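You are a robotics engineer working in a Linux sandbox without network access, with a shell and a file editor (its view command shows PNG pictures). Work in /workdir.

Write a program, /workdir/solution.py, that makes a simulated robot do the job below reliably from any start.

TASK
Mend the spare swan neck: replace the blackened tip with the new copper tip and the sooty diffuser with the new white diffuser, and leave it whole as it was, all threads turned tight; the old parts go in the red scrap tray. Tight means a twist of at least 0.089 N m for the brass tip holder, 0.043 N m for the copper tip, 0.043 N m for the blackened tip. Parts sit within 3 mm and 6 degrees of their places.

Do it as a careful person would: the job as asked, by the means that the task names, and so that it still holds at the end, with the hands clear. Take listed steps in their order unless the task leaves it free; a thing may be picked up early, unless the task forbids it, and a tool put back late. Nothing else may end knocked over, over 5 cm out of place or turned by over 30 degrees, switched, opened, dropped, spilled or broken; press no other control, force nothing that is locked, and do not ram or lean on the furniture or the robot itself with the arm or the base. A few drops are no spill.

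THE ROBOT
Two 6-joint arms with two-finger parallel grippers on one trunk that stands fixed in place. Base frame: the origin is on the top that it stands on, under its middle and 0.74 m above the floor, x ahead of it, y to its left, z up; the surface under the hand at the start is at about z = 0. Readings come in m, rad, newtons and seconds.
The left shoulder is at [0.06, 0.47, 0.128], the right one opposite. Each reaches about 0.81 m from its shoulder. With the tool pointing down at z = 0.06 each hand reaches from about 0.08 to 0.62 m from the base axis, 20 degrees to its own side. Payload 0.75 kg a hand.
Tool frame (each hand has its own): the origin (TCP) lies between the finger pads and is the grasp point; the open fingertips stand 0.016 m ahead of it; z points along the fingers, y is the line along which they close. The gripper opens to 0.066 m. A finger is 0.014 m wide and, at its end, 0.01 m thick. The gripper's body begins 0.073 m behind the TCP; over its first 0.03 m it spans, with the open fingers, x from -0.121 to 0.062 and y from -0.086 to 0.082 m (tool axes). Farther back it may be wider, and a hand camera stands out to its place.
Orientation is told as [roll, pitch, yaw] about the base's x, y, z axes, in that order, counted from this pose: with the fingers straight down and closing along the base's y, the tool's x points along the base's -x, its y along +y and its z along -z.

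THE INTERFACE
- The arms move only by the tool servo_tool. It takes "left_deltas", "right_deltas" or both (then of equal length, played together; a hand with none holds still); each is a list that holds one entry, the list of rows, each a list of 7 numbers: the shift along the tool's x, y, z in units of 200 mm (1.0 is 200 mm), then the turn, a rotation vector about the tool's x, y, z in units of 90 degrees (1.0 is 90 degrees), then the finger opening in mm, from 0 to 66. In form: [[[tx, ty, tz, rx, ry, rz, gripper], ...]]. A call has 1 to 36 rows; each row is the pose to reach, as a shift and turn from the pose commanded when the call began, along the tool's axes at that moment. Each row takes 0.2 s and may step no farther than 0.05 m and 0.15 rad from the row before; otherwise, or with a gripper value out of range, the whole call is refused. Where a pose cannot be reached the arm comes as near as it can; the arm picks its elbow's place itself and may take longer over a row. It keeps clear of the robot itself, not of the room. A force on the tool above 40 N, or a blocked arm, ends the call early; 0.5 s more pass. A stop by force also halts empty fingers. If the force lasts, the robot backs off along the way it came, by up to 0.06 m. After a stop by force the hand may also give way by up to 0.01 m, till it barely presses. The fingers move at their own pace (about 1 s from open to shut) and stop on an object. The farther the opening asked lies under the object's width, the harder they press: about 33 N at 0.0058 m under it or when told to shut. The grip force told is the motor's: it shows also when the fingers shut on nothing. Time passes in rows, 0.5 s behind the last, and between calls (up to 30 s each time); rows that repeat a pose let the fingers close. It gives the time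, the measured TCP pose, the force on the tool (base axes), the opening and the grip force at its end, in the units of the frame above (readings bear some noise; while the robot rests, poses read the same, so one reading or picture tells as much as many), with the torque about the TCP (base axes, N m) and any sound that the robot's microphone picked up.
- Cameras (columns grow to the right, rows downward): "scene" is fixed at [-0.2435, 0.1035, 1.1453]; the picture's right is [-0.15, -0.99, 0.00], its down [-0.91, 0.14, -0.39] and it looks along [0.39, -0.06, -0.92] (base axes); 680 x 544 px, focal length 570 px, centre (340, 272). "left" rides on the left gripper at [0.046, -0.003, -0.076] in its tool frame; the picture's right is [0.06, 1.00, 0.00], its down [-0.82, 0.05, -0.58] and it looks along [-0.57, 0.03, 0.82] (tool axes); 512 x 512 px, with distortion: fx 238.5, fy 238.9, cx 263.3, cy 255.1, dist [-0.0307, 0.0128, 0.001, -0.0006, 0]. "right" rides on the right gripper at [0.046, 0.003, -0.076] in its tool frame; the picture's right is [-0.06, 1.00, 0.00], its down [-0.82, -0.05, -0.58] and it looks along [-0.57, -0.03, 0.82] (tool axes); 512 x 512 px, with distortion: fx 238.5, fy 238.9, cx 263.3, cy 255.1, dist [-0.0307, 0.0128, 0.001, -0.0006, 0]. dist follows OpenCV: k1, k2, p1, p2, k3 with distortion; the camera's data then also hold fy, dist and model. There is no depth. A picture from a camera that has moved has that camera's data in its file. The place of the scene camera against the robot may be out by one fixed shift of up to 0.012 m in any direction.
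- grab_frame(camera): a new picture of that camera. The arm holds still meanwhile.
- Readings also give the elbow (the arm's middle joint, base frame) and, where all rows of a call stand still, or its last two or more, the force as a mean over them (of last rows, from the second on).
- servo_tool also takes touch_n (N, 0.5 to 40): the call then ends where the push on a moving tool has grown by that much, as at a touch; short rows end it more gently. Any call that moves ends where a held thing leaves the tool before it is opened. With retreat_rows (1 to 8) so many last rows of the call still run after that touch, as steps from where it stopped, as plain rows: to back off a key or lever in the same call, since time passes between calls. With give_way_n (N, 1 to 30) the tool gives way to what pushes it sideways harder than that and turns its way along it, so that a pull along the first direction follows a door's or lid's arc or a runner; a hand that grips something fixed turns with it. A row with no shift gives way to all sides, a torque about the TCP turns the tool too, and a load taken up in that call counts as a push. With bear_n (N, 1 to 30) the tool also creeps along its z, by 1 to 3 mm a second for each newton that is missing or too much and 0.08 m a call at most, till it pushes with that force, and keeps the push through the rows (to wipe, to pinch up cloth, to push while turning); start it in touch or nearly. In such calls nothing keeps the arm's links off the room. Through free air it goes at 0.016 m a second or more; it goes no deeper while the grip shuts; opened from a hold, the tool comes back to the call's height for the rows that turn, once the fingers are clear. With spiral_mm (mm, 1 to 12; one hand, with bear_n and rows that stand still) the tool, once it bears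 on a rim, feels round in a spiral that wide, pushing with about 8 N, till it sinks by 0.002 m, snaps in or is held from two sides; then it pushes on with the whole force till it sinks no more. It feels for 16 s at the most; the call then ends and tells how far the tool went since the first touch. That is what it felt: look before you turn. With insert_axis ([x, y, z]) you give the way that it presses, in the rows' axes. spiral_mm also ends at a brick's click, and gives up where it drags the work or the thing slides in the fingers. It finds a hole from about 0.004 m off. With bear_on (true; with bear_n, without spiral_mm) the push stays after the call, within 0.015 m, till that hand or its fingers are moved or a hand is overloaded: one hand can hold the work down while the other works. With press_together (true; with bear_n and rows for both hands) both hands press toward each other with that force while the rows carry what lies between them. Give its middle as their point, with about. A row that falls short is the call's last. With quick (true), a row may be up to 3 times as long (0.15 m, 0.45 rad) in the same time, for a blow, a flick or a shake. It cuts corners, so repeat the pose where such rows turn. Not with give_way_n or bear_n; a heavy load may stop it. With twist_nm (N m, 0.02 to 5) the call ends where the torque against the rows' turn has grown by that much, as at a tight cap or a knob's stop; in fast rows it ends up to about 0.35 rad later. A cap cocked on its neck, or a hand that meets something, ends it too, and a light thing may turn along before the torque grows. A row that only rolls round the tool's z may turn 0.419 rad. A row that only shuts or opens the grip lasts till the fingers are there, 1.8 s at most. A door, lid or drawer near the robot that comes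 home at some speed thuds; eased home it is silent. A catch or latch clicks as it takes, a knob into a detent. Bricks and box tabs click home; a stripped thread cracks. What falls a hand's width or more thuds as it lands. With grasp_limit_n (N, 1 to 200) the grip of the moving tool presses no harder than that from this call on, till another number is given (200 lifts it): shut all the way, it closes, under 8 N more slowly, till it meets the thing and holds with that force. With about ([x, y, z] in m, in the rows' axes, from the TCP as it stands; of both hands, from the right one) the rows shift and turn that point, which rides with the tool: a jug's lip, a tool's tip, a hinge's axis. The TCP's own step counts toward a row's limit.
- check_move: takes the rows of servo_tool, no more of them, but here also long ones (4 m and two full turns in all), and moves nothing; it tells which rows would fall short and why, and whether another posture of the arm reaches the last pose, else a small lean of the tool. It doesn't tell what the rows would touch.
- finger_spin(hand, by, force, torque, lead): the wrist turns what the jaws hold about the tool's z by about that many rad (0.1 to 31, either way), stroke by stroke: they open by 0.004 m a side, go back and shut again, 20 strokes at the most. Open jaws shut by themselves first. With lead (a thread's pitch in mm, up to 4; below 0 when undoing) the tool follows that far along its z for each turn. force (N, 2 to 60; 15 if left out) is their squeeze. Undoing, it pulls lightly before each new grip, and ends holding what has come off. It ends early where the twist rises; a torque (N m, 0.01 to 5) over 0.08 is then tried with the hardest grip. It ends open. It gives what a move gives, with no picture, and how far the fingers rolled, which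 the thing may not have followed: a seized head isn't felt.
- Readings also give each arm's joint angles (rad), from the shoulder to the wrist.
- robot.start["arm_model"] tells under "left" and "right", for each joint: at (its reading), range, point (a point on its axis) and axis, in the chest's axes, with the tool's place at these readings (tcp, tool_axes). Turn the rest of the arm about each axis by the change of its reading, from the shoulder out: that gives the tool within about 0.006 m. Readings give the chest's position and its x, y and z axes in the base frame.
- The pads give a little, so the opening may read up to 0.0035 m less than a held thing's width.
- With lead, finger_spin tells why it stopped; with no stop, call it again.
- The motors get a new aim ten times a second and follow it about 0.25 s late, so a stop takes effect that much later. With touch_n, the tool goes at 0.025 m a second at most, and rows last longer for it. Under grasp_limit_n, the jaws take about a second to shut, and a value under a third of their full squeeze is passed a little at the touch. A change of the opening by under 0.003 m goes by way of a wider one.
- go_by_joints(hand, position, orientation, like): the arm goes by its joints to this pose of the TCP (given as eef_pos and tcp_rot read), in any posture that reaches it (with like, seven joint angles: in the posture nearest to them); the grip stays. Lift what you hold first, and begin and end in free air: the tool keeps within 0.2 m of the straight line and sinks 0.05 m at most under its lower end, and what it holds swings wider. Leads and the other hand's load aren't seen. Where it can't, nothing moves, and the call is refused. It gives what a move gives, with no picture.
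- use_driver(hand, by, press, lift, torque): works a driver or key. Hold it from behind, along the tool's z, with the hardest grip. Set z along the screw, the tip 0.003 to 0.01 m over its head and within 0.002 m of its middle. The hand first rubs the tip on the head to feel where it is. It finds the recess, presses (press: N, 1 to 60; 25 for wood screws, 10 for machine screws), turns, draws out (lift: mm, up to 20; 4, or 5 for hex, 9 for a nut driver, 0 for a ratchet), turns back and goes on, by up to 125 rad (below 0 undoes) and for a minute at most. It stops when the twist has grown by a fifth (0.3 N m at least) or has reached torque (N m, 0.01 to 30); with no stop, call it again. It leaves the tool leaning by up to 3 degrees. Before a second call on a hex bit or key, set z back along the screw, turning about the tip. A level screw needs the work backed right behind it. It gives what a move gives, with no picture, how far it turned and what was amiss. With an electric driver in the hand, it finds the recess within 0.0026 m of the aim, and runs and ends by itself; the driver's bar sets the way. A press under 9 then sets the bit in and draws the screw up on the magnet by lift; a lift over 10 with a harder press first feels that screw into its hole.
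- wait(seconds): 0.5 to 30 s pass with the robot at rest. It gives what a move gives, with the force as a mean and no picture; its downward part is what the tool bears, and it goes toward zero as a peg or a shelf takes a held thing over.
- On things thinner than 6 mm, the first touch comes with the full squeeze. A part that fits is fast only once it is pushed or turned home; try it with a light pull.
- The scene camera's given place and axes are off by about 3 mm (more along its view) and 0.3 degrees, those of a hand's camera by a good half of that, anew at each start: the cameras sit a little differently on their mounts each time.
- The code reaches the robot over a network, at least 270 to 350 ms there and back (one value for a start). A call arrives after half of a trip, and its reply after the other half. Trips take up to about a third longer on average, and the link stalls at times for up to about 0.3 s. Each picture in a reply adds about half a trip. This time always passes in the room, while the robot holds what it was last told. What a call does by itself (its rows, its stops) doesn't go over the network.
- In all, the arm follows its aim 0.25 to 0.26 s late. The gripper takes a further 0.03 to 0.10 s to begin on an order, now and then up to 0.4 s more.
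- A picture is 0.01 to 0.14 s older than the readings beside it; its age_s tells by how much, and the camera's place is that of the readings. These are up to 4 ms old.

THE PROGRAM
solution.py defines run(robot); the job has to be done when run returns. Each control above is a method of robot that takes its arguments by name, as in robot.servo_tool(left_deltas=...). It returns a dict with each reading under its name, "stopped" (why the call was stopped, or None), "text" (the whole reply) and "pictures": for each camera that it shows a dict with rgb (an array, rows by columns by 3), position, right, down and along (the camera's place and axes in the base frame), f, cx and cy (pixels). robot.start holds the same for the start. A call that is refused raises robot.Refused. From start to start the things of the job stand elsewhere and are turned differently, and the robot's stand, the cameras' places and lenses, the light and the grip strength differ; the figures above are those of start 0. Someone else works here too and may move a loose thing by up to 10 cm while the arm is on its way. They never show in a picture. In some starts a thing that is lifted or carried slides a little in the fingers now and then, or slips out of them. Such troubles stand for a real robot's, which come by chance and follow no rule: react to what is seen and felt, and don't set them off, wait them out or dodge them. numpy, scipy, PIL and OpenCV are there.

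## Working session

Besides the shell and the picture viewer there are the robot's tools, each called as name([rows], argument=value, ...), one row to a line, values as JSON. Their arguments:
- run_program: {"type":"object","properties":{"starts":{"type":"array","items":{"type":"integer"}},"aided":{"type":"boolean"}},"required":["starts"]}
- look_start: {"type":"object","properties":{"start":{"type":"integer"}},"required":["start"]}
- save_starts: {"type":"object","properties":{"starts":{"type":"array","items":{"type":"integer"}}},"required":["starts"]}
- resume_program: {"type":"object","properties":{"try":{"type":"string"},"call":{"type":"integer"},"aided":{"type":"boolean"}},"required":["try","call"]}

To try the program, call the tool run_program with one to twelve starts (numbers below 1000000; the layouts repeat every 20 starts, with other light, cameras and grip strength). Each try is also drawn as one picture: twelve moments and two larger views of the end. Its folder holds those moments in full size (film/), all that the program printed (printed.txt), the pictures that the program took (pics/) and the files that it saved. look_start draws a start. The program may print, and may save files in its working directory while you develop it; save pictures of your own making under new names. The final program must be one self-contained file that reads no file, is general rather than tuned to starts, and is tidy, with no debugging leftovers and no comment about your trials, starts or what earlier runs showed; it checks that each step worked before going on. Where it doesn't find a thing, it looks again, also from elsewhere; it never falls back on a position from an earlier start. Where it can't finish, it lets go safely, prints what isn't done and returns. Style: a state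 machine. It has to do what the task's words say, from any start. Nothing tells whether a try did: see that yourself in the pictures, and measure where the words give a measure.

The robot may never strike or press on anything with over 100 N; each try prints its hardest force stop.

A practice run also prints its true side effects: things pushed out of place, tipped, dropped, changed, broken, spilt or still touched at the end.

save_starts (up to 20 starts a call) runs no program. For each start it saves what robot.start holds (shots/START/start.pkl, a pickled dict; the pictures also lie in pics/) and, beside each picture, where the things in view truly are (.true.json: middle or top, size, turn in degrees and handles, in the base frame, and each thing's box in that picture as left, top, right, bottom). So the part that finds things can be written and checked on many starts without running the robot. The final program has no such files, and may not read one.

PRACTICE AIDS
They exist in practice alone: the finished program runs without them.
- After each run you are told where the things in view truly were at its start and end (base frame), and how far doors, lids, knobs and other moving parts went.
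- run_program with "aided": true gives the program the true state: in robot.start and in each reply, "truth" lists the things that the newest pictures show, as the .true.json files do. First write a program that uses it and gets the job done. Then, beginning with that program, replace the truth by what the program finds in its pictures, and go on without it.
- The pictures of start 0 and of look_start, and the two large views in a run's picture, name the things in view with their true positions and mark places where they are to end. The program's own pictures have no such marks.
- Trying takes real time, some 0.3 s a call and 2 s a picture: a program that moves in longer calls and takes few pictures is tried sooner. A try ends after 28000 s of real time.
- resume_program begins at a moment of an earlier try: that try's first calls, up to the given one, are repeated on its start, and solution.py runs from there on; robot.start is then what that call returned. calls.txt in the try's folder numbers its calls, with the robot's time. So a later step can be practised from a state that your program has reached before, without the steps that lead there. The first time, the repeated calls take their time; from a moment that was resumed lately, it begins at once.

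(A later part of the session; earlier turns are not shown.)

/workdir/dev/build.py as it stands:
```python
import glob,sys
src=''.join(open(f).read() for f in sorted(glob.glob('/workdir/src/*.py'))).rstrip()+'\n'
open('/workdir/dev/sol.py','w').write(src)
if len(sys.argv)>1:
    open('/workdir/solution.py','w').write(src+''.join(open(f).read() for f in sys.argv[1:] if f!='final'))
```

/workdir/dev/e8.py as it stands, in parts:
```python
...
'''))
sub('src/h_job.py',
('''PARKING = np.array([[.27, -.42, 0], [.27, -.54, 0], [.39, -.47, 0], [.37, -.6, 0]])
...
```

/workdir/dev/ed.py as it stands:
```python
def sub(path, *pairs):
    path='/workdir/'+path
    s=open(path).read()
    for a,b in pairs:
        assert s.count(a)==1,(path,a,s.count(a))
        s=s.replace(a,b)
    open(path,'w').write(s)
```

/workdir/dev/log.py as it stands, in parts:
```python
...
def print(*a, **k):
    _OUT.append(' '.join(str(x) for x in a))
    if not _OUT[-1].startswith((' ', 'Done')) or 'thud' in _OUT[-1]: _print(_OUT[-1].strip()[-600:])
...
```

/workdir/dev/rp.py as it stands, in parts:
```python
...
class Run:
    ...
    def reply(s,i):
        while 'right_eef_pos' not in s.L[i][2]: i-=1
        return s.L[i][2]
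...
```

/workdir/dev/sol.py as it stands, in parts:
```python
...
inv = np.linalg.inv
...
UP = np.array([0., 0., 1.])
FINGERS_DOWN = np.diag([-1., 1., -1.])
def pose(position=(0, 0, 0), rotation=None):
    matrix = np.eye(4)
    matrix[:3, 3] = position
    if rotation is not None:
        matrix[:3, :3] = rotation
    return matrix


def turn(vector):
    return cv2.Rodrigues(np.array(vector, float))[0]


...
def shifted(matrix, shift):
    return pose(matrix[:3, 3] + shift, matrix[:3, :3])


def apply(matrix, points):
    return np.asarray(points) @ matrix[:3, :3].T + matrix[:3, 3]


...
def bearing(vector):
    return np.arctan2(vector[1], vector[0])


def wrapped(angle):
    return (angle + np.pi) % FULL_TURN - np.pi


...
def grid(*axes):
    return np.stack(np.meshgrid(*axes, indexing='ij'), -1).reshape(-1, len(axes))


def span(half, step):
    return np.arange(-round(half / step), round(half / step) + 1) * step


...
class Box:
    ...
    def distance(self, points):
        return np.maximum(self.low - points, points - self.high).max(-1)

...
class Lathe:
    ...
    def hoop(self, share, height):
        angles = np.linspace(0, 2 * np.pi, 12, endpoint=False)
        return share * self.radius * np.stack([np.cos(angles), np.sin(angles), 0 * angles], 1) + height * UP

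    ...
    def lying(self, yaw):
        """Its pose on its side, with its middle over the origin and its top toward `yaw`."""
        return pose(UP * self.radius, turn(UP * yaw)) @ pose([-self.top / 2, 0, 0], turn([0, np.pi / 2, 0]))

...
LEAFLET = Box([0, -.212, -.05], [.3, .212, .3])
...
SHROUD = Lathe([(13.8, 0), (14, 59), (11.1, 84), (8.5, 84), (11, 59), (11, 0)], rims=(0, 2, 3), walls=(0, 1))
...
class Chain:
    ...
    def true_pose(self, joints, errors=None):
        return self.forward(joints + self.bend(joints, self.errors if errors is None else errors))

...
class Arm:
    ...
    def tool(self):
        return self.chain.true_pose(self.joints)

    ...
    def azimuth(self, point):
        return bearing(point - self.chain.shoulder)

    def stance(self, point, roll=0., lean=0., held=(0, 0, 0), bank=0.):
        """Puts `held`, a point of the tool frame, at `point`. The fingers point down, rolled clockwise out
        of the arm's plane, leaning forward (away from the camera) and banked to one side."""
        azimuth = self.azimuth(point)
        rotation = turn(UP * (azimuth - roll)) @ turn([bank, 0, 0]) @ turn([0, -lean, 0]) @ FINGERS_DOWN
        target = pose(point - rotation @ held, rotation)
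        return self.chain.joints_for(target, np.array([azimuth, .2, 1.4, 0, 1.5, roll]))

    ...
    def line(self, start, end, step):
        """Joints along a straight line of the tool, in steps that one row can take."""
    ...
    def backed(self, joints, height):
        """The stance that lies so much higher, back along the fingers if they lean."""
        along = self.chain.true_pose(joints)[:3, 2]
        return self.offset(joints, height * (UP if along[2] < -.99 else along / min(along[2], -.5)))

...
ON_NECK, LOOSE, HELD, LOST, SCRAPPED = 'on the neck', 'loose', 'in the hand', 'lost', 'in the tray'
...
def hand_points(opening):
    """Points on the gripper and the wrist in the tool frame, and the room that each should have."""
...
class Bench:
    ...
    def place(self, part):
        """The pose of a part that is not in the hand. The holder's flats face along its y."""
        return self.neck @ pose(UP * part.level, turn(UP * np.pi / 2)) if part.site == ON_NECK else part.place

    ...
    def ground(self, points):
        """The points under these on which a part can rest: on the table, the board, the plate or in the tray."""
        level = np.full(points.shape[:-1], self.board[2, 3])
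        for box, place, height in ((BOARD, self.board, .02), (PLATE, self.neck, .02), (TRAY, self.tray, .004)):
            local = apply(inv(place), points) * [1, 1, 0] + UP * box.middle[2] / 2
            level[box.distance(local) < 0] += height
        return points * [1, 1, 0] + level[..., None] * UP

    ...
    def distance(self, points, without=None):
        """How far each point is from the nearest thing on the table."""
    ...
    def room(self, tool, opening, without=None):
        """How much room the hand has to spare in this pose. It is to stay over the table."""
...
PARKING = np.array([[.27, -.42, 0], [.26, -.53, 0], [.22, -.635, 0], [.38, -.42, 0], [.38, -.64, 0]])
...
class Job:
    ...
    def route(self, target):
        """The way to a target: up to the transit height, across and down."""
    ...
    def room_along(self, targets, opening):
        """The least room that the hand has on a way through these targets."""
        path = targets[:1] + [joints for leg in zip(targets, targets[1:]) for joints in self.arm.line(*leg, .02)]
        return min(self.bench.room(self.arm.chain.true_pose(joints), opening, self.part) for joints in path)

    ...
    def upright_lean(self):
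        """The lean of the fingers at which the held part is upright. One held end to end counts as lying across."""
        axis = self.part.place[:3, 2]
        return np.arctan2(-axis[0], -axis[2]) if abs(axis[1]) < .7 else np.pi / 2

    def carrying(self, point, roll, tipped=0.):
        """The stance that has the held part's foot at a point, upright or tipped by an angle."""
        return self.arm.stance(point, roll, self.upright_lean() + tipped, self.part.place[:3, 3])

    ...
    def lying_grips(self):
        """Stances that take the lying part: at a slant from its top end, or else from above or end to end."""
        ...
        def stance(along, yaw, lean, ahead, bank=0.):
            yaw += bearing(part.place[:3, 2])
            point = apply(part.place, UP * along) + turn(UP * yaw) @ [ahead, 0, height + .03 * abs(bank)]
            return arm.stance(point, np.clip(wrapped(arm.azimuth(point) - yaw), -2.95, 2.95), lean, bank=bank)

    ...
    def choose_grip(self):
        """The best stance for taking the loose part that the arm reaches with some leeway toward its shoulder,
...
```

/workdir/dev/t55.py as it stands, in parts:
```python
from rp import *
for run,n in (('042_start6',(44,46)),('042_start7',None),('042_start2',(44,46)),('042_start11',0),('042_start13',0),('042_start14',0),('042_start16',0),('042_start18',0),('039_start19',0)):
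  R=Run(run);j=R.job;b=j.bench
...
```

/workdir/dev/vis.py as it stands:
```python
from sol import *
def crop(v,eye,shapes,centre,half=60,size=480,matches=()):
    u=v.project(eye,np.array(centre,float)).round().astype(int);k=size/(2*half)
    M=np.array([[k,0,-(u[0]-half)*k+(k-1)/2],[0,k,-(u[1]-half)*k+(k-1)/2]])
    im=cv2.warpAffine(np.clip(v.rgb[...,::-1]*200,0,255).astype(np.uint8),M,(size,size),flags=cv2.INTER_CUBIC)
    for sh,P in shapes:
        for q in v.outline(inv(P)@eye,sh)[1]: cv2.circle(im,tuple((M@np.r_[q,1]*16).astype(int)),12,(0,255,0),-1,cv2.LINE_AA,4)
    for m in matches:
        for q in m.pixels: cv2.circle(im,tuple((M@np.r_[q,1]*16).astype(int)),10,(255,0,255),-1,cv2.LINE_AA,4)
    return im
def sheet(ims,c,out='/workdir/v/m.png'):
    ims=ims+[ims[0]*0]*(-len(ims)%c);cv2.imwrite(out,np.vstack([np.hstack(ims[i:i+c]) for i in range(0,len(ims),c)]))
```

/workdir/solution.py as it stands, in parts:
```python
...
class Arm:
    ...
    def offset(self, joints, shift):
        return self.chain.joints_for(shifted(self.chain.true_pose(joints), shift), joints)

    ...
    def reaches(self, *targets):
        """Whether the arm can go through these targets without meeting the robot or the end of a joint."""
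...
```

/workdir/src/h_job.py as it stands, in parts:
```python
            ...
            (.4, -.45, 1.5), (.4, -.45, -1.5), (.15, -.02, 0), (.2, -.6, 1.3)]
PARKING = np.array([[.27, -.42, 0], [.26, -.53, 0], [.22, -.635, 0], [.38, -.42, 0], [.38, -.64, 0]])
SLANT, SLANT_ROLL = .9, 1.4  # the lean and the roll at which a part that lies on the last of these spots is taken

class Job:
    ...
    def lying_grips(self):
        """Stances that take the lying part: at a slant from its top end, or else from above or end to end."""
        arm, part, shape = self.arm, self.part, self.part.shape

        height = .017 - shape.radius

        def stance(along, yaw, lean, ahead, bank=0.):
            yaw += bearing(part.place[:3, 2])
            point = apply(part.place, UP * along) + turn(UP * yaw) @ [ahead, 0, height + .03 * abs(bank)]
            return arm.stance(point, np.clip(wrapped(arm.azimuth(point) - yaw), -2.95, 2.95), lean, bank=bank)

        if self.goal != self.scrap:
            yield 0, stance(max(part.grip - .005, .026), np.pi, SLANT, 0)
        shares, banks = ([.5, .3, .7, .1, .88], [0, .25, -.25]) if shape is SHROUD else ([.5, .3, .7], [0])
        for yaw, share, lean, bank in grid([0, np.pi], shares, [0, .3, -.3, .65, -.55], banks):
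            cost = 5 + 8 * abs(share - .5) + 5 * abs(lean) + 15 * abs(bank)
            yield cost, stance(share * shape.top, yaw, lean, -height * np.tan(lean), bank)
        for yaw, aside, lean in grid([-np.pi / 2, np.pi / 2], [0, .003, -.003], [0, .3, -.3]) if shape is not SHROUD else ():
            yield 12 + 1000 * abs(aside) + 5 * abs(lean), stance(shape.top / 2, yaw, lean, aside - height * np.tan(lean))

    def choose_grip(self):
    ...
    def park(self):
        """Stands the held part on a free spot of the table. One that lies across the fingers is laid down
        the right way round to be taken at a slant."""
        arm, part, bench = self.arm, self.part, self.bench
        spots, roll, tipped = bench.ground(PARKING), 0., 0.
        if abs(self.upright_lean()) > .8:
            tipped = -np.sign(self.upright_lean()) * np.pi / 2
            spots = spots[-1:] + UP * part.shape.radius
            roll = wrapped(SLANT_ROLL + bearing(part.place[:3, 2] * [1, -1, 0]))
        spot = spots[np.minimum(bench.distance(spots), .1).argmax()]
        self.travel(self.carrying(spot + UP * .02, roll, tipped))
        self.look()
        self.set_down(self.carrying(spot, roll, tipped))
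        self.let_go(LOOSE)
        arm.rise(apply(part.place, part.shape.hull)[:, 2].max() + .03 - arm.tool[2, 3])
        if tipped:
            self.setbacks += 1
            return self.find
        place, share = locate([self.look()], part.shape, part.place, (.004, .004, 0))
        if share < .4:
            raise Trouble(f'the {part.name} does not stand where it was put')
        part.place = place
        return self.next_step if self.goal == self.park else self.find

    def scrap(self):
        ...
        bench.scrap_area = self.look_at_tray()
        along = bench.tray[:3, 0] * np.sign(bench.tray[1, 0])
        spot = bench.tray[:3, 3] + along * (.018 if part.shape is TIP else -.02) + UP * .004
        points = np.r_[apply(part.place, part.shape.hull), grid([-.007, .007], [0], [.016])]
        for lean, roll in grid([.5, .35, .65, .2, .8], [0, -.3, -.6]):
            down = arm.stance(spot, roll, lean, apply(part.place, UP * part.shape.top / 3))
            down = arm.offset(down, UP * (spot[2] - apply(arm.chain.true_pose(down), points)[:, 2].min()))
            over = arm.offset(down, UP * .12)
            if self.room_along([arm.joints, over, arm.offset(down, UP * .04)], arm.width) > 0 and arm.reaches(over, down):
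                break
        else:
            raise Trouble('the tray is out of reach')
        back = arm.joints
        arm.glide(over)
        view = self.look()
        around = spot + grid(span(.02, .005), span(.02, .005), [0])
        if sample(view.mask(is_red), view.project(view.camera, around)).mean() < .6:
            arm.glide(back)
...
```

```bash
cd /workdir/dev; cat > t57.py <<'E'
from rp import *
import sol
from scipy.stats import qmc
rng=np.random.default_rng(0);res={}
def more(j,n):
    arm, part, shape = j.arm, j.part, j.part.shape
    height = .017 - shape.radius
    for i,(share,lean,bank,skew,up) in enumerate(qmc.scale(qmc.Halton(5,scramble=False).random(n),[.08,-.7,-.5,-.3,0],[.9,.9,.5,.3,.006])):
        if shape is not SHROUD: up=0;bank/=2;share=.3+.4*share
        for way in (0,np.pi):
            yaw=way+skew+bearing(part.place[:3,2])
            point=apply(part.place,UP*share*shape.top)+turn(UP*yaw)@[-height*np.tan(lean),0,height+.03*abs(bank)*(1 if shape is SHROUD else .5)+up*0]
            yield (share,lean,bank,skew),arm.stance(point,np.clip(wrapped(arm.azimuth(point)-yaw),-2.95,2.95),lean,bank=bank)
for run in ['042_start%d'%k for k in (2,6,7,11,13,14,16,18)][int(sys.argv[1])::2]:
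  R=Run(run);j=R.job;b=j.bench;a=j.arm;j.surveyed=True;a.reply=R.reply(24);a.reaches=lambda *a:True
  b.new_diffuser.site=b.new_tip.site=LOST;b.shroud.site=LOST
  for part in (b.shroud,b.new_tip):
    j.part=part;j.goal=j.mount;n=0
    while n<16:
        c=np.r_[b.neck[:2,3]+rng.uniform([-.1,-.2],[.12,.05]),0];P=shifted(part.shape.lying(rng.uniform(0,6.28)),b.ground(c[None])[0])
        H=apply(P,np.r_[part.shape.hull,part.shape.hoop(1,part.shape.top/2)]);part.site=LOST
        if b.distance(H+UP*.002).min()<0 or np.ptp(b.ground(H)[:,2])>0 or b.distance(H+UP*.002).min()>.03: continue
        n+=1;part.site,part.place=LOOSE,P;j.grips=[];t=time.process_time()
        try:
            g,h,o=j.choose_grip();room=b.room(a.chain.true_pose(g),o,part)
        except Trouble: room=-1
        best=-1;t=time.process_time()
        if room<-.002:
            opts=[(b.room(a.chain.true_pose(g),part.width+.016,part),p) for p,g in more(j,400) if abs(g[3])<1.3 and g[4]>.2 and abs(g[5])<3]
            best,p=max(opts,default=(-1,0));print(run,part.name,(P[:3,3]-b.neck[:3,3])*1e3,'%.1f -> %.1f'%(room*1e3,best*1e3),np.round(p,2),'%.1f'%(time.process_time()-t))
        res.setdefault(part.name,[]).append((room,max(room,best)));part.site=LOST
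for k,v in res.items():
    v=np.array(v);print(k,len(v),'none',(v<-.005).mean(0),'tight',(v<-.002).mean(0))
E
(python3 t57.py 0 > /tmp/a.txt &  python3 t57.py 1 > /tmp/b.txt; wait); cat /tmp/a.txt /tmp/b.txt
```

```text
042_start2 shroud [111.41  73.42  13.5 ] -1000.0 -> -5.6 [ 0.86  0.43 -0.39  0.29] 8.6
042_start2 copper tip [ 0.93 33.18 24.5 ] -1000.0 -> -6.5 [ 0.5   0.89 -0.11 -0.27] 7.3
042_start2 copper tip [133.62  -6.09   4.5 ] -1000.0 -> -2.6 [ 0.38  0.12  0.13 -0.21] 6.0
042_start2 copper tip [-31.42 -15.66  24.5 ] -1000.0 -> -7.4 [ 0.45 -0.65  0.05 -0.24] 6.4
042_start2 copper tip [ -5.79 -91.8    4.5 ] -2.1 -> -6.9 [ 0.39 -0.16  0.23  0.29] 7.6
042_start7 shroud [-64.13 -59.73  13.64] -1000.0 -> 2.6 [ 0.86  0.08 -0.48 -0.25] 6.7
042_start7 shroud [99.36 28.54 13.64] -1000.0 -> -3.2 [ 0.26 -0.36 -0.25 -0.11] 6.4
042_start7 shroud [ 82.73 -32.18  13.64] -4.6 -> -3.0 [ 0.49 -0.17 -0.3  -0.21] 6.1
042_start7 shroud [   9.09 -101.98   13.64] -3.8 -> 2.1 [ 0.87  0.72  0.41 -0.13] 7.7
042_start7 copper tip [93.65 20.47  4.64] -1000.0 -> -0.5 [ 0.65  0.61 -0.16  0.12] 7.8
042_start7 copper tip [99.23 28.14  4.64] -1000.0 -> -0.0 [ 0.33 -0.07  0.2  -0.19] 7.5
042_start7 copper tip [71.61 -7.32  4.64] -1000.0 -> -8.8 [ 0.35  0.65  0.01 -0.3 ] 7.6
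042_start7 copper tip [ 21.75 -31.39  24.64] -1000.0 -> -3.5 [ 0.37 -0.65 -0.08  0.25] 7.3
042_start7 copper tip [-39.84   0.69  24.64] -1000.0 -> -15.5 [ 0.39 -0.57 -0.22  0.18] 7.1
042_start13 copper tip [-12.82  60.5   23.87] -1000.0 -> -14.9 [ 0.64 -0.36  0.23 -0.29] 7.4
042_start13 copper tip [114.64 -12.27   3.87] -1000.0 -> -0.7 [ 0.4   0.1   0.21 -0.26] 6.4
042_start13 copper tip [109.24  25.17   3.87] -1000.0 -> -3.0 [ 0.47  0.11 -0.2  -0.09] 8.9
042_start13 copper tip [ 82.79 -23.95   3.87] -4.9 -> -2.0 [0.35 0.81 0.13 0.08] 8.3
042_start13 copper tip [111.41  18.09   3.87] -1000.0 -> -3.6 [ 0.4   0.1   0.21 -0.26] 8.1
042_start13 copper tip [63.38 17.59 23.87] -1000.0 -> -2.9 [ 0.65  0.72  0.21 -0.13] 8.3
042_start13 copper tip [  2.72 -39.49  23.87] -2.1 -> -0.7 [ 0.54  0.87 -0.05  0.26] 7.1
042_start16 copper tip [116.38  -9.08   4.16] -1000.0 -> -0.0 [ 0.33 -0.07  0.2  -0.19] 7.9
042_start16 copper tip [77.55 -7.22  4.16] -3.7 -> -2.2 [ 0.59  0.16 -0.1  -0.18] 7.4
042_start16 copper tip [-52.05  -9.69  24.16] -2.1 -> -0.5 [0.43 0.89 0.03 0.12] 7.7
042_start16 copper tip [-40.79 -88.46   4.16] -3.0 -> 0.2 [ 0.47 -0.08  0.13  0.24] 7.8
042_start16 copper tip [-52.92 -88.06   4.16] -1000.0 -> -5.2 [ 0.65  0.72  0.21 -0.13] 8.3
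042_start16 copper tip [56.7  61.42 24.16] -1000.0 -> -12.9 [ 0.44  0.67 -0.09 -0.25] 8.0
shroud 64 none [0.05 0.02] tight [0.08 0.05]
copper tip 64 none [0.25 0.11] tight [0.34 0.23]
042_start6 copper tip [101.05  16.12   4.14] -3.7 -> 1.2 [ 0.35  0.04  0.01 -0.27] 7.8
042_start6 copper tip [111.05  46.43   4.14] -1000.0 -> -5.0 [ 0.36 -0.09 -0.22 -0.23] 9.5
042_start6 copper tip [133.62  -6.09   4.14] -1000.0 -> -4.2 [0.41 0.27 0.25 0.17] 7.2
042_start11 shroud [ 73.21 -34.27  13.62] -1000.0 -> -9.8 [ 0.08 -0.3   0.34  0.28] 8.4
042_start11 copper tip [ 21.75 -31.39  24.62] -1000.0 -> -6.3 [ 0.37 -0.65 -0.08  0.25] 6.6
042_start11 copper tip [-39.84   0.69  24.62] -1000.0 -> -13.3 [ 0.45 -0.63 -0.18  0.28] 6.6
042_start11 copper tip [ 42.5  -21.3   24.62] -1000.0 -> -1.9 [ 0.37 -0.65 -0.08  0.25] 6.9
042_start11 copper tip [ 64.79 -63.83   4.62] -1000.0 -> -7.1 [0.48 0.53 0.13 0.22] 7.1
042_start11 copper tip [-61.     0.3    4.62] -1000.0 -> -5.1 [ 0.59 -0.57  0.24 -0.21] 7.2
042_start14 copper tip [114.64 -12.27   4.58] -1000.0 -> -9.6 [ 0.43 -0.02 -0.15  0.25] 7.2
042_start14 copper tip [109.24  25.17   4.58] -1000.0 -> -8.8 [ 0.42  0.16 -0.23  0.1 ] 6.6
042_start14 copper tip [ 82.79 -23.95   4.58] -1000.0 -> -8.8 [ 0.38  0.49 -0.17  0.24] 7.3
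042_start14 copper tip [111.41  18.09   4.58] -1000.0 -> -7.7 [ 0.42  0.16 -0.23  0.1 ] 7.2
042_start14 copper tip [ 93.82 -55.22   4.58] -1000.0 -> -2.2 [ 0.58  0.25  0.17 -0.27] 7.9
042_start18 shroud [ 21.7  -77.17  13.67] -4.6 -> 2.9 [ 0.31  0.03  0.46 -0.16] 7.1
042_start18 copper tip [ 58.46 -39.57   4.67] -1000.0 -> -6.3 [0.63 0.56 0.01 0.24] 7.4
042_start18 copper tip [77.55 -7.22  4.67] -3.0 -> 0.5 [ 0.53  0.1  -0.05 -0.09] 8.7
042_start18 copper tip [ 62.92 -16.04  24.67] -1000.0 -> -0.6 [ 0.48  0.6   0.19 -0.28] 7.6
042_start18 copper tip [-65.34  -7.9    4.67] -2.4 -> -8.1 [ 0.45 -0.63 -0.18  0.28] 7.1
042_start18 copper tip [50.54 60.4   4.67] -1000.0 -> -7.7 [ 0.37  0.41 -0.12 -0.29] 10.5
shroud 64 none [0.02 0.02] tight [0.03 0.02]
copper tip 64 none [0.23 0.16] tight [0.28 0.22]
```

```bash
cd /workdir/dev; cat > e9.py <<'E'
from ed import sub
sub('src/h_job.py',
("SLANT, SLANT_ROLL = .9, 1.4 ","SLANT, SLANT_ROLL = .9, 1.3 "),
("""        arm, part, shape = self.arm, self.part, self.part.shape

        height""","""        arm, part, shape = self.arm, self.part, self.part.shape
        height"""),
("""        shares, banks = ([.5, .3, .7, .1, .88], [0, .25, -.25]) if shape is SHROUD else ([.5, .3, .7], [0])
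        for yaw, share, lean, bank in grid([0, np.pi], shares, [0, .3, -.3, .65, -.55], banks):
            cost = 5 + 8 * abs(share - .5) + 5 * abs(lean) + 15 * abs(bank)
            yield cost, stance(share * shape.top, yaw, lean, -height * np.tan(lean), bank)
        for yaw, aside, lean in grid([-np.pi / 2, np.pi / 2], [0, .003, -.003], [0, .3, -.3]) if shape is not SHROUD else ():
            yield 12 + 1000 * abs(aside) + 5 * abs(lean), stance(shape.top / 2, yaw, lean, aside - height * np.tan(lean))
""","""        shares, banks = ([.1, .3, .5, .7, .88], span(.44, .22)) if shape is SHROUD else ([.3, .5, .7], span(.16, .16))
        for yaw, skew, share, lean, bank in grid([0, np.pi], span(.25, .25), shares, [-.55, -.3, 0, .3, .65], banks):
            cost = 5 + 20 * abs(skew) + 8 * abs(share - .5) + 5 * abs(lean) + .25 * abs(bank) / shape.radius
            yield cost, stance(share * shape.top, yaw + skew, lean, -height * np.tan(lean), bank)
        if shape is not SHROUD:
            for yaw, aside, lean in grid([-np.pi / 2, np.pi / 2], span(.003, .003), span(.3, .3)):
                cost = 12 + 1000 * abs(aside) + 5 * abs(lean)
                yield cost, stance(shape.top / 2, yaw, lean, aside - height * np.tan(lean))
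"""),
("height + .03 * abs(bank)]","height + (shape.radius + .014) * abs(bank)]"),
)
E
python3 e9.py; python3 build.py; sed -i 's/^for run,n in.*/for run,n in ():/' t47.py; python3 t47.py; awk 'length>120{print FILENAME": "FNR": "length}' ../src/*
```

```text
042_start2 shroud lay [-1.72] 1 [0.22 0.98 0.  ] grip [ 0.08  0.44  2.05 -0.92  1.2   2.47] hover [ 0.2   0.38  1.97 -0.82  1.35  2.41] [-0.17 -0.76 -0.62] 2.1 maxx 0.517
042_start2 shroud lay [1.42] 1 [0.22 0.98 0.  ] grip [ 0.08  0.44  2.05 -0.92  1.2   2.47] hover [ 0.2   0.38  1.97 -0.82  1.35  2.41] [-0.17 -0.76 -0.62] 2.1 maxx 0.517
042_start2 copper tip lay [-1.8] 1 [0.22 0.98 0.  ] grip [ 0.02  0.43  2.07 -0.96  1.17  2.45] hover [ 0.09  0.39  2.04 -0.9   1.24  2.42] [-0.17 -0.76 -0.62] 2.1 maxx 0.513
042_start2 copper tip lay [1.34] 1 [0.22 0.98 0.  ] grip [ 0.02  0.43  2.07 -0.96  1.17  2.45] hover [ 0.09  0.39  2.04 -0.9   1.24  2.42] [-0.17 -0.76 -0.62] 2.1 maxx 0.513
042_start2 copper tip lay [-0.23] 1 [0.22 0.98 0.  ] grip [ 0.02  0.43  2.07 -0.96  1.17  2.45] hover [ 0.09  0.39  2.04 -0.9   1.24  2.42] [-0.17 -0.76 -0.62] 2.1 maxx 0.513
042_start2 copper tip lay [2.91] 1 [0.22 0.98 0.  ] grip [ 0.02  0.43  2.07 -0.96  1.17  2.45] hover [ 0.09  0.39  2.04 -0.9   1.24  2.42] [-0.17 -0.76 -0.62] 2.1 maxx 0.513
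042_start11 shroud lay [-1.74] 1 [0.22 0.98 0.  ] grip [ 0.08  0.43  2.05 -0.92  1.17  2.45] hover [ 0.2   0.37  1.97 -0.81  1.32  2.4 ] [-0.17 -0.76 -0.62] 2.1 maxx 0.517
042_start11 shroud lay [1.4] 1 [0.22 0.98 0.  ] grip [ 0.08  0.43  2.05 -0.92  1.17  2.45] hover [ 0.2   0.37  1.97 -0.81  1.32  2.4 ] [-0.17 -0.76 -0.62] 2.1 maxx 0.517
042_start11 copper tip lay [-1.81] 1 [0.22 0.98 0.  ] grip [ 0.02  0.41  2.08 -0.96  1.14  2.44] hover [ 0.09  0.38  2.05 -0.9   1.21  2.41] [-0.17 -0.76 -0.62] 2.1 maxx 0.513
042_start11 copper tip lay [1.33] 1 [0.22 0.98 0.  ] grip [ 0.02  0.41  2.08 -0.96  1.14  2.44] hover [ 0.09  0.38  2.05 -0.9   1.21  2.41] [-0.17 -0.76 -0.62] 2.1 maxx 0.513
042_start11 copper tip lay [-0.24] 1 [0.22 0.98 0.  ] grip [ 0.02  0.41  2.08 -0.96  1.14  2.44] hover [ 0.09  0.38  2.05 -0.9   1.21  2.41] [-0.17 -0.76 -0.62] 2.1 maxx 0.513
042_start11 copper tip lay [2.9] 1 [0.22 0.98 0.  ] grip [ 0.02  0.41  2.08 -0.96  1.14  2.44] hover [ 0.09  0.38  2.05 -0.9   1.21  2.41] [-0.17 -0.76 -0.62] 2.1 maxx 0.513
042_start14 shroud lay [-1.74] 1 [0.22 0.98 0.  ] grip [-0.37  0.21  2.06  0.06  0.82 -1.74] hover [-0.37  0.14  2.01  0.06  0.93 -1.74] [-0.  0. -1.] 1.5 maxx 0.482
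042_start14 shroud lay [1.4] 1 [0.22 0.98 0.  ] grip [-0.37  0.21  2.06  0.06  0.82 -1.74] hover [-0.37  0.14  2.01  0.06  0.93 -1.74] [-0.  0. -1.] 1.5 maxx 0.482
042_start14 copper tip lay [-1.81] 1 [0.22 0.98 0.  ] grip [ 0.02  0.41  2.08 -0.9   1.13  2.44] hover [ 0.09  0.38  2.05 -0.84  1.2   2.41] [-0.17 -0.76 -0.62] 2.1 maxx 0.513
042_start14 copper tip lay [1.33] 1 [0.22 0.98 0.  ] grip [ 0.02  0.41  2.08 -0.9   1.13  2.44] hover [ 0.09  0.38  2.05 -0.84  1.2   2.41] [-0.17 -0.76 -0.62] 2.1 maxx 0.513
042_start14 copper tip lay [-0.24] 1 [0.22 0.98 0.  ] grip [ 0.02  0.41  2.08 -0.9   1.13  2.44] hover [ 0.09  0.38  2.05 -0.84  1.2   2.41] [-0.17 -0.76 -0.62] 2.1 maxx 0.513
042_start14 copper tip lay [2.9] 1 [0.22 0.98 0.  ] grip [ 0.02  0.41  2.08 -0.9   1.13  2.44] hover [ 0.09  0.38  2.05 -0.84  1.2   2.41] [-0.17 -0.76 -0.62] 2.1 maxx 0.513
042_start2 [0.98 0.37 1.84 0.17 1.34 1.88] [-0.35 -0.24 -0.9 ] [-0.02 -0.    0.04  1.  ] 2.9482975430612846
042_start14 [ 1.03  0.31  1.9   0.06  0.87 -2.57] [-0. -0. -1.] [-0.   -0.    0.06  1.  ] -0.31963108849328553
../src/h_job.py: 304: 123
../src/h_job.py: 496: 122
```

```bash
cd /workdir/dev; cat > t58.py <<'E'
from rp import *
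for run in ('042_start14',):
  R=Run(run);j=R.job;b=j.bench;a=j.arm;j.surveyed=True;a.reply=R.reply(40);a.reaches=lambda *a:True
  b.new_diffuser.place=b.board@pose([0,0,.02]);b.new_tip.place=pose([.1,-.37,-.002])
  for part in (b.shroud,):
    others=[p for p in (b.shroud,b.holder,b.new_tip,b.new_diffuser) if p is not part]
    for p,s in zip(others,PARKING): p.site,p.place=LOOSE,pose(s)
    j.part=part;j.goal=j.mount
    for rot in (turn([0,np.pi/2,0]),):
        part.site=HELD;rot=rot@FINGERS_DOWN;part.place=pose([0,0,.017-part.shape.radius]-rot[:,2]*part.shape.top/2,rot)
        tipped=-np.sign(j.upright_lean())*np.pi/2;roll=wrapped(SLANT_ROLL + bearing(part.place[:3, 2] * [1, -1, 0]));spot=b.ground(PARKING)[-1]+UP*part.shape.radius
        q=j.carrying(spot,roll,tipped);T=a.chain.true_pose(q);P=T@part.place
        part.site,part.place=LOOSE,P;j.grips=[]
        c,g=next(j.lying_grips());G=a.chain.true_pose(g);o=.0426
        print(g,b.room(G,o,part),a.joints,a.tool[:3,3])
        top = apply(part.place, part.shape.hull)[:, 2].max();h=a.backed(g,top+.026-G[2,3]);way=[*j.route(h),g]
        for q in way: print(q,a.chain.true_pose(q)[:3,3],b.room(a.chain.true_pose(q),o,part))
        print([round(1e3*b.room(a.chain.true_pose(q),o,part)) for leg in zip(way[-3:],way[-2:]) for q in a.line(*leg,.02)])
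E
python3 t58.py
```

```text
[ 0.08  0.43  2.05 -0.86  1.16  2.45] 0.002070804347796667 [ 0.24 -0.48  1.89  0.06  1.67 -0.02] [ 0.27 -0.42  0.27]
[-0.22 -0.05  1.61  0.06  1.52  2.39] [ 0.4  -0.55  0.23] 0.10968160562515344
[ 0.2   0.37  1.97 -0.76  1.31  2.4 ] [ 0.4  -0.55  0.05] -0.011721383766069925
[ 0.08  0.43  2.05 -0.86  1.16  2.45] [ 0.39 -0.59  0.01] 0.002070804347796667
[97, 87, 78, 71, 65, 61, 40, 27, 15, 5, -4, -12, 4, 14, 2]
```

```bash
cd /workdir/dev; cat >> t58.py <<'E'
pts,need=hand_points(o);P=apply(a.chain.true_pose(h),pts);d=b.distance(P,part)-need;k=d.argmin();print(pts[k],P[k],d[k],b.leaflet,LEAFLET.distance(apply(inv(b.leaflet),P[k])))
E
python3 t58.py | tail -5
```

```text
[97, 87, 78, 71, 65, 61, 40, 27, 15, 5, -4, -12, 4, 14, 2]
[ 0.06 -0.06 -0.26] [ 0.39 -0.3   0.17] -0.011721383766069925 [[ 0.85  0.07  0.53  0.3 ]
 [-0.06  1.   -0.04 -0.08]
 [-0.53  0.    0.85  0.  ]
 [ 0.    0.    0.    1.  ]] -0.0037213837660699245
```

```bash
cd /workdir/dev; cat > t59.py <<'E'
from rp import *
import sol
RS=[Run(r) for r in ['042_start%d'%k for k in (2,6,7,11,13,14,16,18)]+['039_start19']]
for R in RS: print(R.job.bench.leaflet[:2,3],bearing(R.job.bench.leaflet[:3,1])-np.pi/2,R.job.arm.chain.shoulder)
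for lay,SR in (([.38,-.64],1.3),([.38,-.66],1.3),([.38,-.66],1.15),([.40,-.66],1.15),([.36,-.66],1.3),([.42,-.66],1.0)):
 out=[];Q=[]
 for R in RS:
  j=R.job;b=j.bench;a=j.arm;j.surveyed=True;a.reply=R.reply(24)
  for part,others in ((b.shroud,[b.new_tip]),(b.holder,[b.new_tip,b.shroud]),(b.new_diffuser,[b.new_tip,b.shroud,b.holder]),(b.new_diffuser,[b.shroud,b.holder]),(b.new_tip,[b.shroud])):
    for p in b.parts: p.site=LOST
    for p,s in zip(others,PARKING): p.site,p.place=LOOSE,pose(s)
    j.part=part;j.goal=j.mount
    row=[]
    for rot in (turn([0,np.pi/2,0]),turn([0,-np.pi/2,0]),turn([np.pi/2,0,0]),turn([-np.pi/2,0,0]))[:2+2*(part is not b.shroud)]:
        part.site=HELD;rot=rot@FINGERS_DOWN;part.place=pose([0,0,.017-part.shape.radius]-rot[:,2]*part.shape.top/2,rot)
        tipped=-np.sign(j.upright_lean())*np.pi/2;roll=wrapped(SR + bearing(part.place[:3, 2] * [1, -1, 0]));spot=b.ground(np.array([lay+[0]]))[-1]+UP*part.shape.radius
        q=j.carrying(spot,roll,tipped);T=a.chain.true_pose(q);P=T@part.place;row.append(b.room(T,part.width+.02,part))
    part.site,part.place=LOOSE,P;j.grips=[]
    c,g=next(j.lying_grips());G=a.chain.true_pose(g);o=part.width+.016
    top = apply(part.place, part.shape.hull)[:, 2].max();h=a.backed(g,top+.026-G[2,3]);way=[*j.route(h),g]
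    out.append((min(row),j.room_along(way[-3:],o)));Q+=[g,h]
 out=np.array(out).reshape(len(RS),-1,2)*1e3;print(lay,SR,'lay',out[...,0].min(0),'slant',out[...,1].min(0),np.min(Q,0)[3:],np.max(Q,0)[3:])
E
python3 t59.py
```

```text
[ 0.36 -0.05] -0.17500000000000004 [ 0.06 -0.47  0.13]
[ 0.34 -0.04] 0.20999999999999996 [ 0.06 -0.47  0.13]
[ 0.33 -0.04] -0.20999999999999996 [ 0.06 -0.47  0.13]
[ 0.35 -0.06] 0.07000000000000006 [ 0.06 -0.47  0.13]
[ 0.38 -0.05] 0.10499999999999998 [ 0.06 -0.47  0.13]
[ 0.3  -0.08] -0.06999999999999984 [ 0.06 -0.47  0.13]
[ 0.33 -0.06] 0.17500000000000004 [ 0.06 -0.47  0.13]
[ 0.36 -0.06] 0.0 [ 0.06 -0.47  0.13]
[ 0.38 -0.08] -0.17500000000000004 [ 0.06 -0.47  0.13]
[0.38, -0.64] 1.3 lay [1.5 1.5 1.5 1.5 1.5] slant [-11.72   2.07   2.07   2.07   2.07] [-1.05  1.13  2.38] [-0.76  1.4   2.49]
[0.38, -0.66] 1.3 lay [  1.5  -10.78 -15.7  -15.7   -8.95] slant [2.07 2.07 2.07 2.07 2.07] [-1.06  1.13  2.36] [-0.77  1.4   2.47]
[0.38, -0.66] 1.15 lay [  1.5   -8.99 -14.05 -14.05  -7.1 ] slant [2.07 2.07 2.07 2.07 2.07] [-1.17  1.03  2.35] [-0.85  1.3   2.48]
[0.4, -0.66] 1.15 lay [  1.5   -8.41 -13.49 -13.49  -6.52] slant [2.07 2.07 2.07 2.07 2.07] [-1.17  1.03  2.32] [-0.86  1.3   2.44]
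[0.36, -0.66] 1.3 lay [  1.5  -10.83 -15.71 -15.71  -9.01] slant [2.07 2.07 2.07 2.07 2.07] [-1.05  1.12  2.39] [-0.75  1.4   2.51]
[0.42, -0.66] 1.0 lay [  1.5   -8.32 -13.41 -13.41  -6.43] slant [2.07 2.07 2.07 2.07 2.07] [-1.3   0.93  2.29] [-0.97  1.18  2.42]
```

```bash
cd /workdir/dev; cat > e10.py <<'E'
from ed import sub
sub('src/h_job.py',
("[.38, -.42, 0], [.38, -.64, 0]]","[.38, -.42, 0], [.38, -.625, 0]]"),
("spots = spots[-1:] + UP * part.shape.radius","spots = spots[-1:] + [0, -part.shape.top / 2, part.shape.radius]"),
("""            point = apply(part.place, UP * along) + turn(UP * yaw) @ [ahead, 0, height + (shape.radius + .014) * abs(bank)]
""","""            lift = height + (shape.radius + .014) * abs(bank)
            point = apply(part.place, UP * along) + turn(UP * yaw) @ [ahead, 0, lift]
"""),
("""            if self.room_along([arm.joints, over, arm.offset(down, UP * .04)], arm.width) > 0 and arm.reaches(over, down):
""","""            room = self.room_along([arm.joints, over, arm.offset(down, UP * .04)], arm.width)
            if room > 0 and arm.reaches(over, down):
"""))
E
python3 e10.py; python3 build.py dev/log.py 2>/dev/null; cd ..; python3 dev/build.py dev/log.py dev/x4.py; echo "PATIENCE = 5" >> solution.py; python3 -c "import solution"
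```

```text
(no output)
```

run_program(starts=[2,6,14,11,13,16], aided=true)

```text
start 2: the program ran to its end; ended at 1337 s after 518 calls; force stops 0; side effects: tn nozzle was dropped, not set down; picture: runs/043_start2/film.png
truly, at the start (base frame, m): swan neck holder middle [0.197, -0.062, 0.075], turned -143.0 degrees; white diffuser middle [0.168, -0.227, 0.028], turned -92.0 degrees; copper tip middle [0.087, -0.198, 0.015], turned -148.0 degrees; nickel gas shroud middle [0.176, -0.078, 0.154], turned -143.0 degrees; blackened tip middle [0.176, -0.078, 0.179], turned -143.0 degrees; red scrap tray top [0.137, 0.149, 0.004], turned -69.0 degrees; spares board middle [0.167, -0.255, 0.013], turned -92.0 degrees; neck leaflet middle [0.449, -0.071, 0.133], turned -101.0 degrees
truly, at the end (base frame, m): swan neck holder middle [0.197, -0.062, 0.075], turned -143.0 degrees; white diffuser middle [0.168, -0.227, 0.028], turned -92.0 degrees; copper tip middle [0.087, -0.198, 0.015], turned -148.0 degrees; nickel gas shroud middle [0.176, -0.079, 0.154], turned -49.0 degrees; blackened tip middle [0.176, -0.078, 0.179], turned -143.0 degrees; red scrap tray top [0.137, 0.149, 0.004], turned -69.0 degrees; spares board middle [0.167, -0.255, 0.013], turned -92.0 degrees; neck leaflet middle [0.449, -0.071, 0.133], turned -101.0 degrees
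DROP [40] shroud at [ 202.5 -184.3  224.2]
park: the part has slipped out of the fingers
DROP [96] shroud at [ 220.4 -231.5  218.9]
[96] heard: thud
mount: the part has slipped out of the fingers
DROP [168] shroud at [ 194.7 -159.5  222.9]
park: the part has slipped out of the fingers
DROP [228] shroud at [ 220.7 -231.5  218.3]
[228] heard: thud
mount: the part has slipped out of the fingers
DROP [309] shroud at [ 224.6 -264.9  221. ]
[309] heard: thud, thud
park: the part has slipped out of the fingers
DROP [417] shroud at [ 220.7 -231.9  218.2]
[417] heard: thud
mount: the part has slipped out of the fingers
cpu 215 calls 519 pics 117

start 6: the program ran to its end; ended at 425 s after 189 calls; force stops 0; side effects: none; picture: runs/043_start6/film.png
truly, at the start (base frame, m): swan neck holder middle [0.181, -0.037, 0.075], turned -45.0 degrees; white diffuser middle [0.141, -0.251, 0.028], turned -107.0 degrees; copper tip middle [0.222, -0.339, 0.015], turned -68.0 degrees; nickel gas shroud middle [0.2, -0.055, 0.154], turned -45.0 degrees; blackened tip middle [0.2, -0.055, 0.179], turned -45.0 degrees; red scrap tray top [0.167, 0.16, 0.004], turned -86.0 degrees; spares board middle [0.133, -0.278, 0.013], turned -107.0 degrees
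truly, at the end (base frame, m): swan neck holder middle [0.181, -0.037, 0.075], turned -45.0 degrees; white diffuser middle [0.141, -0.251, 0.028], turned -107.0 degrees; brass tip holder middle [0.2, -0.055, 0.157], turned -45.0 degrees; copper tip middle [0.244, -0.369, 0.005], turned -153.0 degrees; nickel gas shroud middle [0.201, -0.341, 0.014], turned 125.0 degrees; blackened tip middle [0.2, -0.055, 0.179], turned -45.0 degrees; sooty diffuser middle [0.2, -0.055, 0.136], turned -45.0 degrees; red scrap tray top [0.167, 0.16, 0.004], turned -86.0 degrees; spares board middle [0.133, -0.278, 0.013], turned -107.0 degrees; neck leaflet middle [0.435, -0.031, 0.133], turned -78.0 degrees
DROP [39] shroud at [ 208.  -133.6  227.3]
park: the part has slipped out of the fingers
DROP [94] shroud at [ 216.3 -180.   219.7]
mount: the part has slipped out of the fingers
grip_mounted: the fingers have not closed on the shroud
grip_mounted: the fingers have not closed on the shroud
grip_mounted: the fingers have not closed on the shroud
grip_mounted: the fingers have not closed on the shroud
grip_mounted: the fingers have not closed on the shroud
Not done: on; off; on; off; on
cpu 38 calls 190 pics 44

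start 14: the program ran to its end; ended at 1066 s after 477 calls; force stops 0; side effects: none; picture: runs/043_start14/film.png
truly, at the start (base frame, m): swan neck holder middle [0.158, -0.079, 0.075], turned -65.0 degrees; white diffuser middle [0.101, -0.259, 0.028], turned -68.0 degrees; copper tip middle [0.021, -0.265, 0.015], turned -54.0 degrees; nickel gas shroud middle [0.169, -0.104, 0.154], turned -65.0 degrees; red scrap tray top [0.119, 0.102, 0.004], turned -94.0 degrees; spares board middle [0.112, -0.284, 0.013], turned -68.0 degrees; neck leaflet middle [0.398, -0.083, 0.133], turned -93.0 degrees
truly, at the end (base frame, m): swan neck holder middle [0.158, -0.079, 0.075], turned -65.0 degrees; white diffuser middle [0.27, -0.524, 0.008], turned 164.0 degrees; copper tip middle [0.232, -0.629, 0.015], turned 155.0 degrees; nickel gas shroud middle [0.169, -0.104, 0.154], turned -65.0 degrees; red scrap tray top [0.119, 0.102, 0.004], turned -94.0 degrees; spares board middle [0.112, -0.284, 0.013], turned -68.0 degrees; neck leaflet middle [0.398, -0.083, 0.133], turned -93.0 degrees
[47] heard: thud
DROP [49] copper tip at [ 179.2 -316.9  153.8]
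deliver: dropped
[108] heard: thud
DROP [110] white diffuser at [ 170.  -340.4  164.2]
deliver: dropped
grip_loose: the arm was held up (out of reach)
grip_loose: the arm was held up (out of reach)
grip_loose: the arm was held up (out of reach)
[242] heard: thud
DROP [244] copper tip at [ 170.  -343.2  167.7]
deliver: dropped
[306] heard: thud
DROP [308] copper tip at [ 170.  -241.6  210.3]
deliver: dropped
[367] heard: thud
DROP [369] white diffuser at [ 170.  -307.3  199.6]
deliver: dropped
[433] heard: thud
DROP [435] copper tip at [ 170.  -319.5  162.3]
deliver: dropped
cpu 156 calls 478 pics 86

start 11: the program ran to its end; ended at 912 s after 389 calls; force stops 6, the hardest at 53 N; side effects: none; picture: runs/043_start11/film.png
truly, at the start (base frame, m): swan neck holder middle [0.259, -0.042, 0.075], turned -88.0 degrees; white diffuser middle [0.183, -0.225, 0.028], turned -121.0 degrees; copper tip middle [0.123, -0.095, 0.015], turned 23.0 degrees; nickel gas shroud middle [0.26, -0.069, 0.154], turned -88.0 degrees; blackened tip middle [0.26, -0.069, 0.179], turned -88.0 degrees; red scrap tray top [0.163, 0.144, 0.004], turned -90.0 degrees; neck leaflet middle [0.446, -0.051, 0.133], turned -86.0 degrees; spares board middle [0.169, -0.249, 0.013], turned -121.0 degrees
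truly, at the end (base frame, m): swan neck holder middle [0.259, -0.042, 0.075], turned -88.0 degrees; white diffuser middle [0.228, -0.634, 0.008], turned 122.0 degrees; copper tip middle [0.277, -0.42, 0.015], turned -120.0 degrees; nickel gas shroud middle [0.26, -0.069, 0.154], turned -88.0 degrees; blackened tip middle [0.26, -0.069, 0.179], turned -88.0 degrees; red scrap tray top [0.163, 0.144, 0.004], turned -90.0 degrees; spares board middle [0.167, -0.247, 0.013], turned -120.0 degrees; neck leaflet middle [0.446, -0.051, 0.133], turned -86.0 degrees
DROP [48] copper tip at [ 218.6 -229.5  140.2]
deliver: dropped
[109] heard: thud
DROP [111] white diffuser at [ 186.3 -270.   151.3]
deliver: dropped
[177] heard: thud
DROP [179] copper tip at [ 170.  -229.3  173.6]
deliver: dropped
[206] heard: thud
park: the part has slipped out of the fingers
[312] heard: thud
DROP [314] copper tip at [ 194.  -283.8  197.1]
deliver: dropped
find: the arm was held up (stopped in row 19 (right hand): the force on the tool passed its limit at 53 N (the readings are from after the stop); the commanded pose is now the measured one)
find: the arm was held up (stopped in row 4 (right hand): the force on the tool passed its limit at 48 N (the readings are from after the stop); the commanded pose is now the measured one)
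find: the arm was held up (stopped in row 5 (right hand): the force on the tool passed its limit at 45 N (the readings are from after the stop); the commanded pose is now the measured one)
find: the arm was held up (stopped in row 5 (right hand): the force on the tool passed its limit at 46 N (the readings are from after the stop); the commanded pose is now the measured one)
find: the arm was held up (stopped in row 5 (right hand): the force on the tool passed its limit at 46 N (the readings are from after the stop); the commanded pose is now the measured one)
find: the arm was held up (stopped in row 5 (right hand): the force on the tool passed its limit at 46 N (the readings are from after the stop); the commanded pose is now the measured one)
Not done: dif; tip
cpu 126 calls 390 pics 65

start 13: the program ran to its end; ended at 717 s after 307 calls; force stops 5, the hardest at 54 N; side effects: none; picture: runs/043_start13/film.png
truly, at the start (base frame, m): swan neck holder middle [0.216, -0.061, 0.075], turned -39.0 degrees; white diffuser middle [0.106, -0.212, 0.028], turned -88.0 degrees; copper tip middle [0.203, -0.233, 0.015], turned -65.0 degrees; nickel gas shroud middle [0.237, -0.077, 0.154], turned -39.0 degrees; blackened tip middle [0.237, -0.077, 0.179], turned -39.0 degrees; red scrap tray top [0.109, 0.137, 0.004], turned -80.0 degrees; spares board middle [0.107, -0.24, 0.013], turned -88.0 degrees; neck leaflet middle [0.483, -0.058, 0.133], turned -87.0 degrees
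truly, at the end (base frame, m): swan neck holder middle [0.216, -0.061, 0.075], turned -39.0 degrees; white diffuser middle [0.214, -0.64, 0.008], turned -148.0 degrees; copper tip middle [0.269, -0.431, 0.015], turned -152.0 degrees; nickel gas shroud middle [0.237, -0.077, 0.154], turned -39.0 degrees; red scrap tray top [0.109, 0.137, 0.004], turned -80.0 degrees; spares board middle [0.107, -0.24, 0.013], turned -88.0 degrees; neck leaflet middle [0.483, -0.058, 0.133], turned -87.0 degrees
[44] heard: thud
deliver: the part has slipped out of the fingers
[107] heard: thud
DROP [109] white diffuser at [ 170.  -226.1  142.9]
deliver: dropped
[167] heard: thud
DROP [169] copper tip at [ 170.  -209.8  156.9]
deliver: dropped
[233] heard: thud
DROP [235] copper tip at [ 170.  -300.   177.8]
deliver: dropped
find: the arm was held up (stopped in row 18 (right hand): the force on the tool passed its limit at 48 N (the readings are from after the stop); the commanded pose is now the measured one)
find: the arm was held up (stopped in row 4 (right hand): the force on the tool passed its limit at 42 N (the readings are from after the stop); the commanded pose is now the measured one)
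find: the arm was held up (stopped in row 5 (right hand): the arm was blocked (hand on something outside); the commanded pose is now the measured one)
find: the arm was held up (stopped in row 4 (right hand): the force on the tool passed its limit at 47 N (the readings are from after the stop); the commanded pose is now the measured one)
find: the arm was held up (stopped in row 4 (right hand): the force on the tool passed its limit at 54 N (the readings are from after the stop); the commanded pose is now the measured one)
find: the arm was held up (stopped in row 4 (right hand): the force on the tool passed its limit at 45 N (the readings are from after the stop); the commanded pose is now the measured one)
Not done: dif; tip
cpu 110 calls 308 pics 55

start 16: the program ran to its end; ended at 1345 s after 549 calls; force stops 0; side effects: tn nozzle was dropped, not set down; picture: runs/043_start16/film.png
truly, at the start (base frame, m): swan neck holder middle [0.192, -0.062, 0.075], turned -99.0 degrees; white diffuser middle [0.121, -0.214, 0.028], turned -108.0 degrees; copper tip middle [0.156, -0.348, 0.015], turned -123.0 degrees; nickel gas shroud middle [0.188, -0.088, 0.154], turned -99.0 degrees; red scrap tray top [0.146, 0.14, 0.004], turned -101.0 degrees; spares board middle [0.112, -0.241, 0.013], turned -108.0 degrees
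truly, at the end (base frame, m): swan neck holder middle [0.192, -0.062, 0.075], turned -99.0 degrees; white diffuser middle [0.121, -0.214, 0.028], turned -108.0 degrees; copper tip middle [0.156, -0.348, 0.015], turned -123.0 degrees; nickel gas shroud middle [0.188, -0.088, 0.154], turned 69.0 degrees; red scrap tray top [0.146, 0.14, 0.004], turned -101.0 degrees; spares board middle [0.112, -0.241, 0.013], turned -108.0 degrees; neck leaflet middle [0.426, -0.045, 0.133], turned -81.0 degrees
DROP [42] shroud at [ 214.3 -192.9  224.1]
park: the part has slipped out of the fingers
DROP [101] shroud at [ 221.7 -212.5  218.6]
[101] heard: thud
mount: the part has slipped out of the fingers
DROP [228] shroud at [ 206.3 -167.6  224.2]
[228] heard: thud
park: the part has slipped out of the fingers
DROP [287] shroud at [ 200.3 -136.8  219.4]
[287] heard: thud, thud
mount: the part has slipped out of the fingers
DROP [383] shroud at [ 219.1 -218.4  222.7]
park: the part has slipped out of the fingers
DROP [437] shroud at [ 214.3 -186.3  218.3]
[437] heard: thud, thud
mount: the part has slipped out of the fingers
find: the arm was held up (out of reach)
cpu 184 calls 550 pics 115
```

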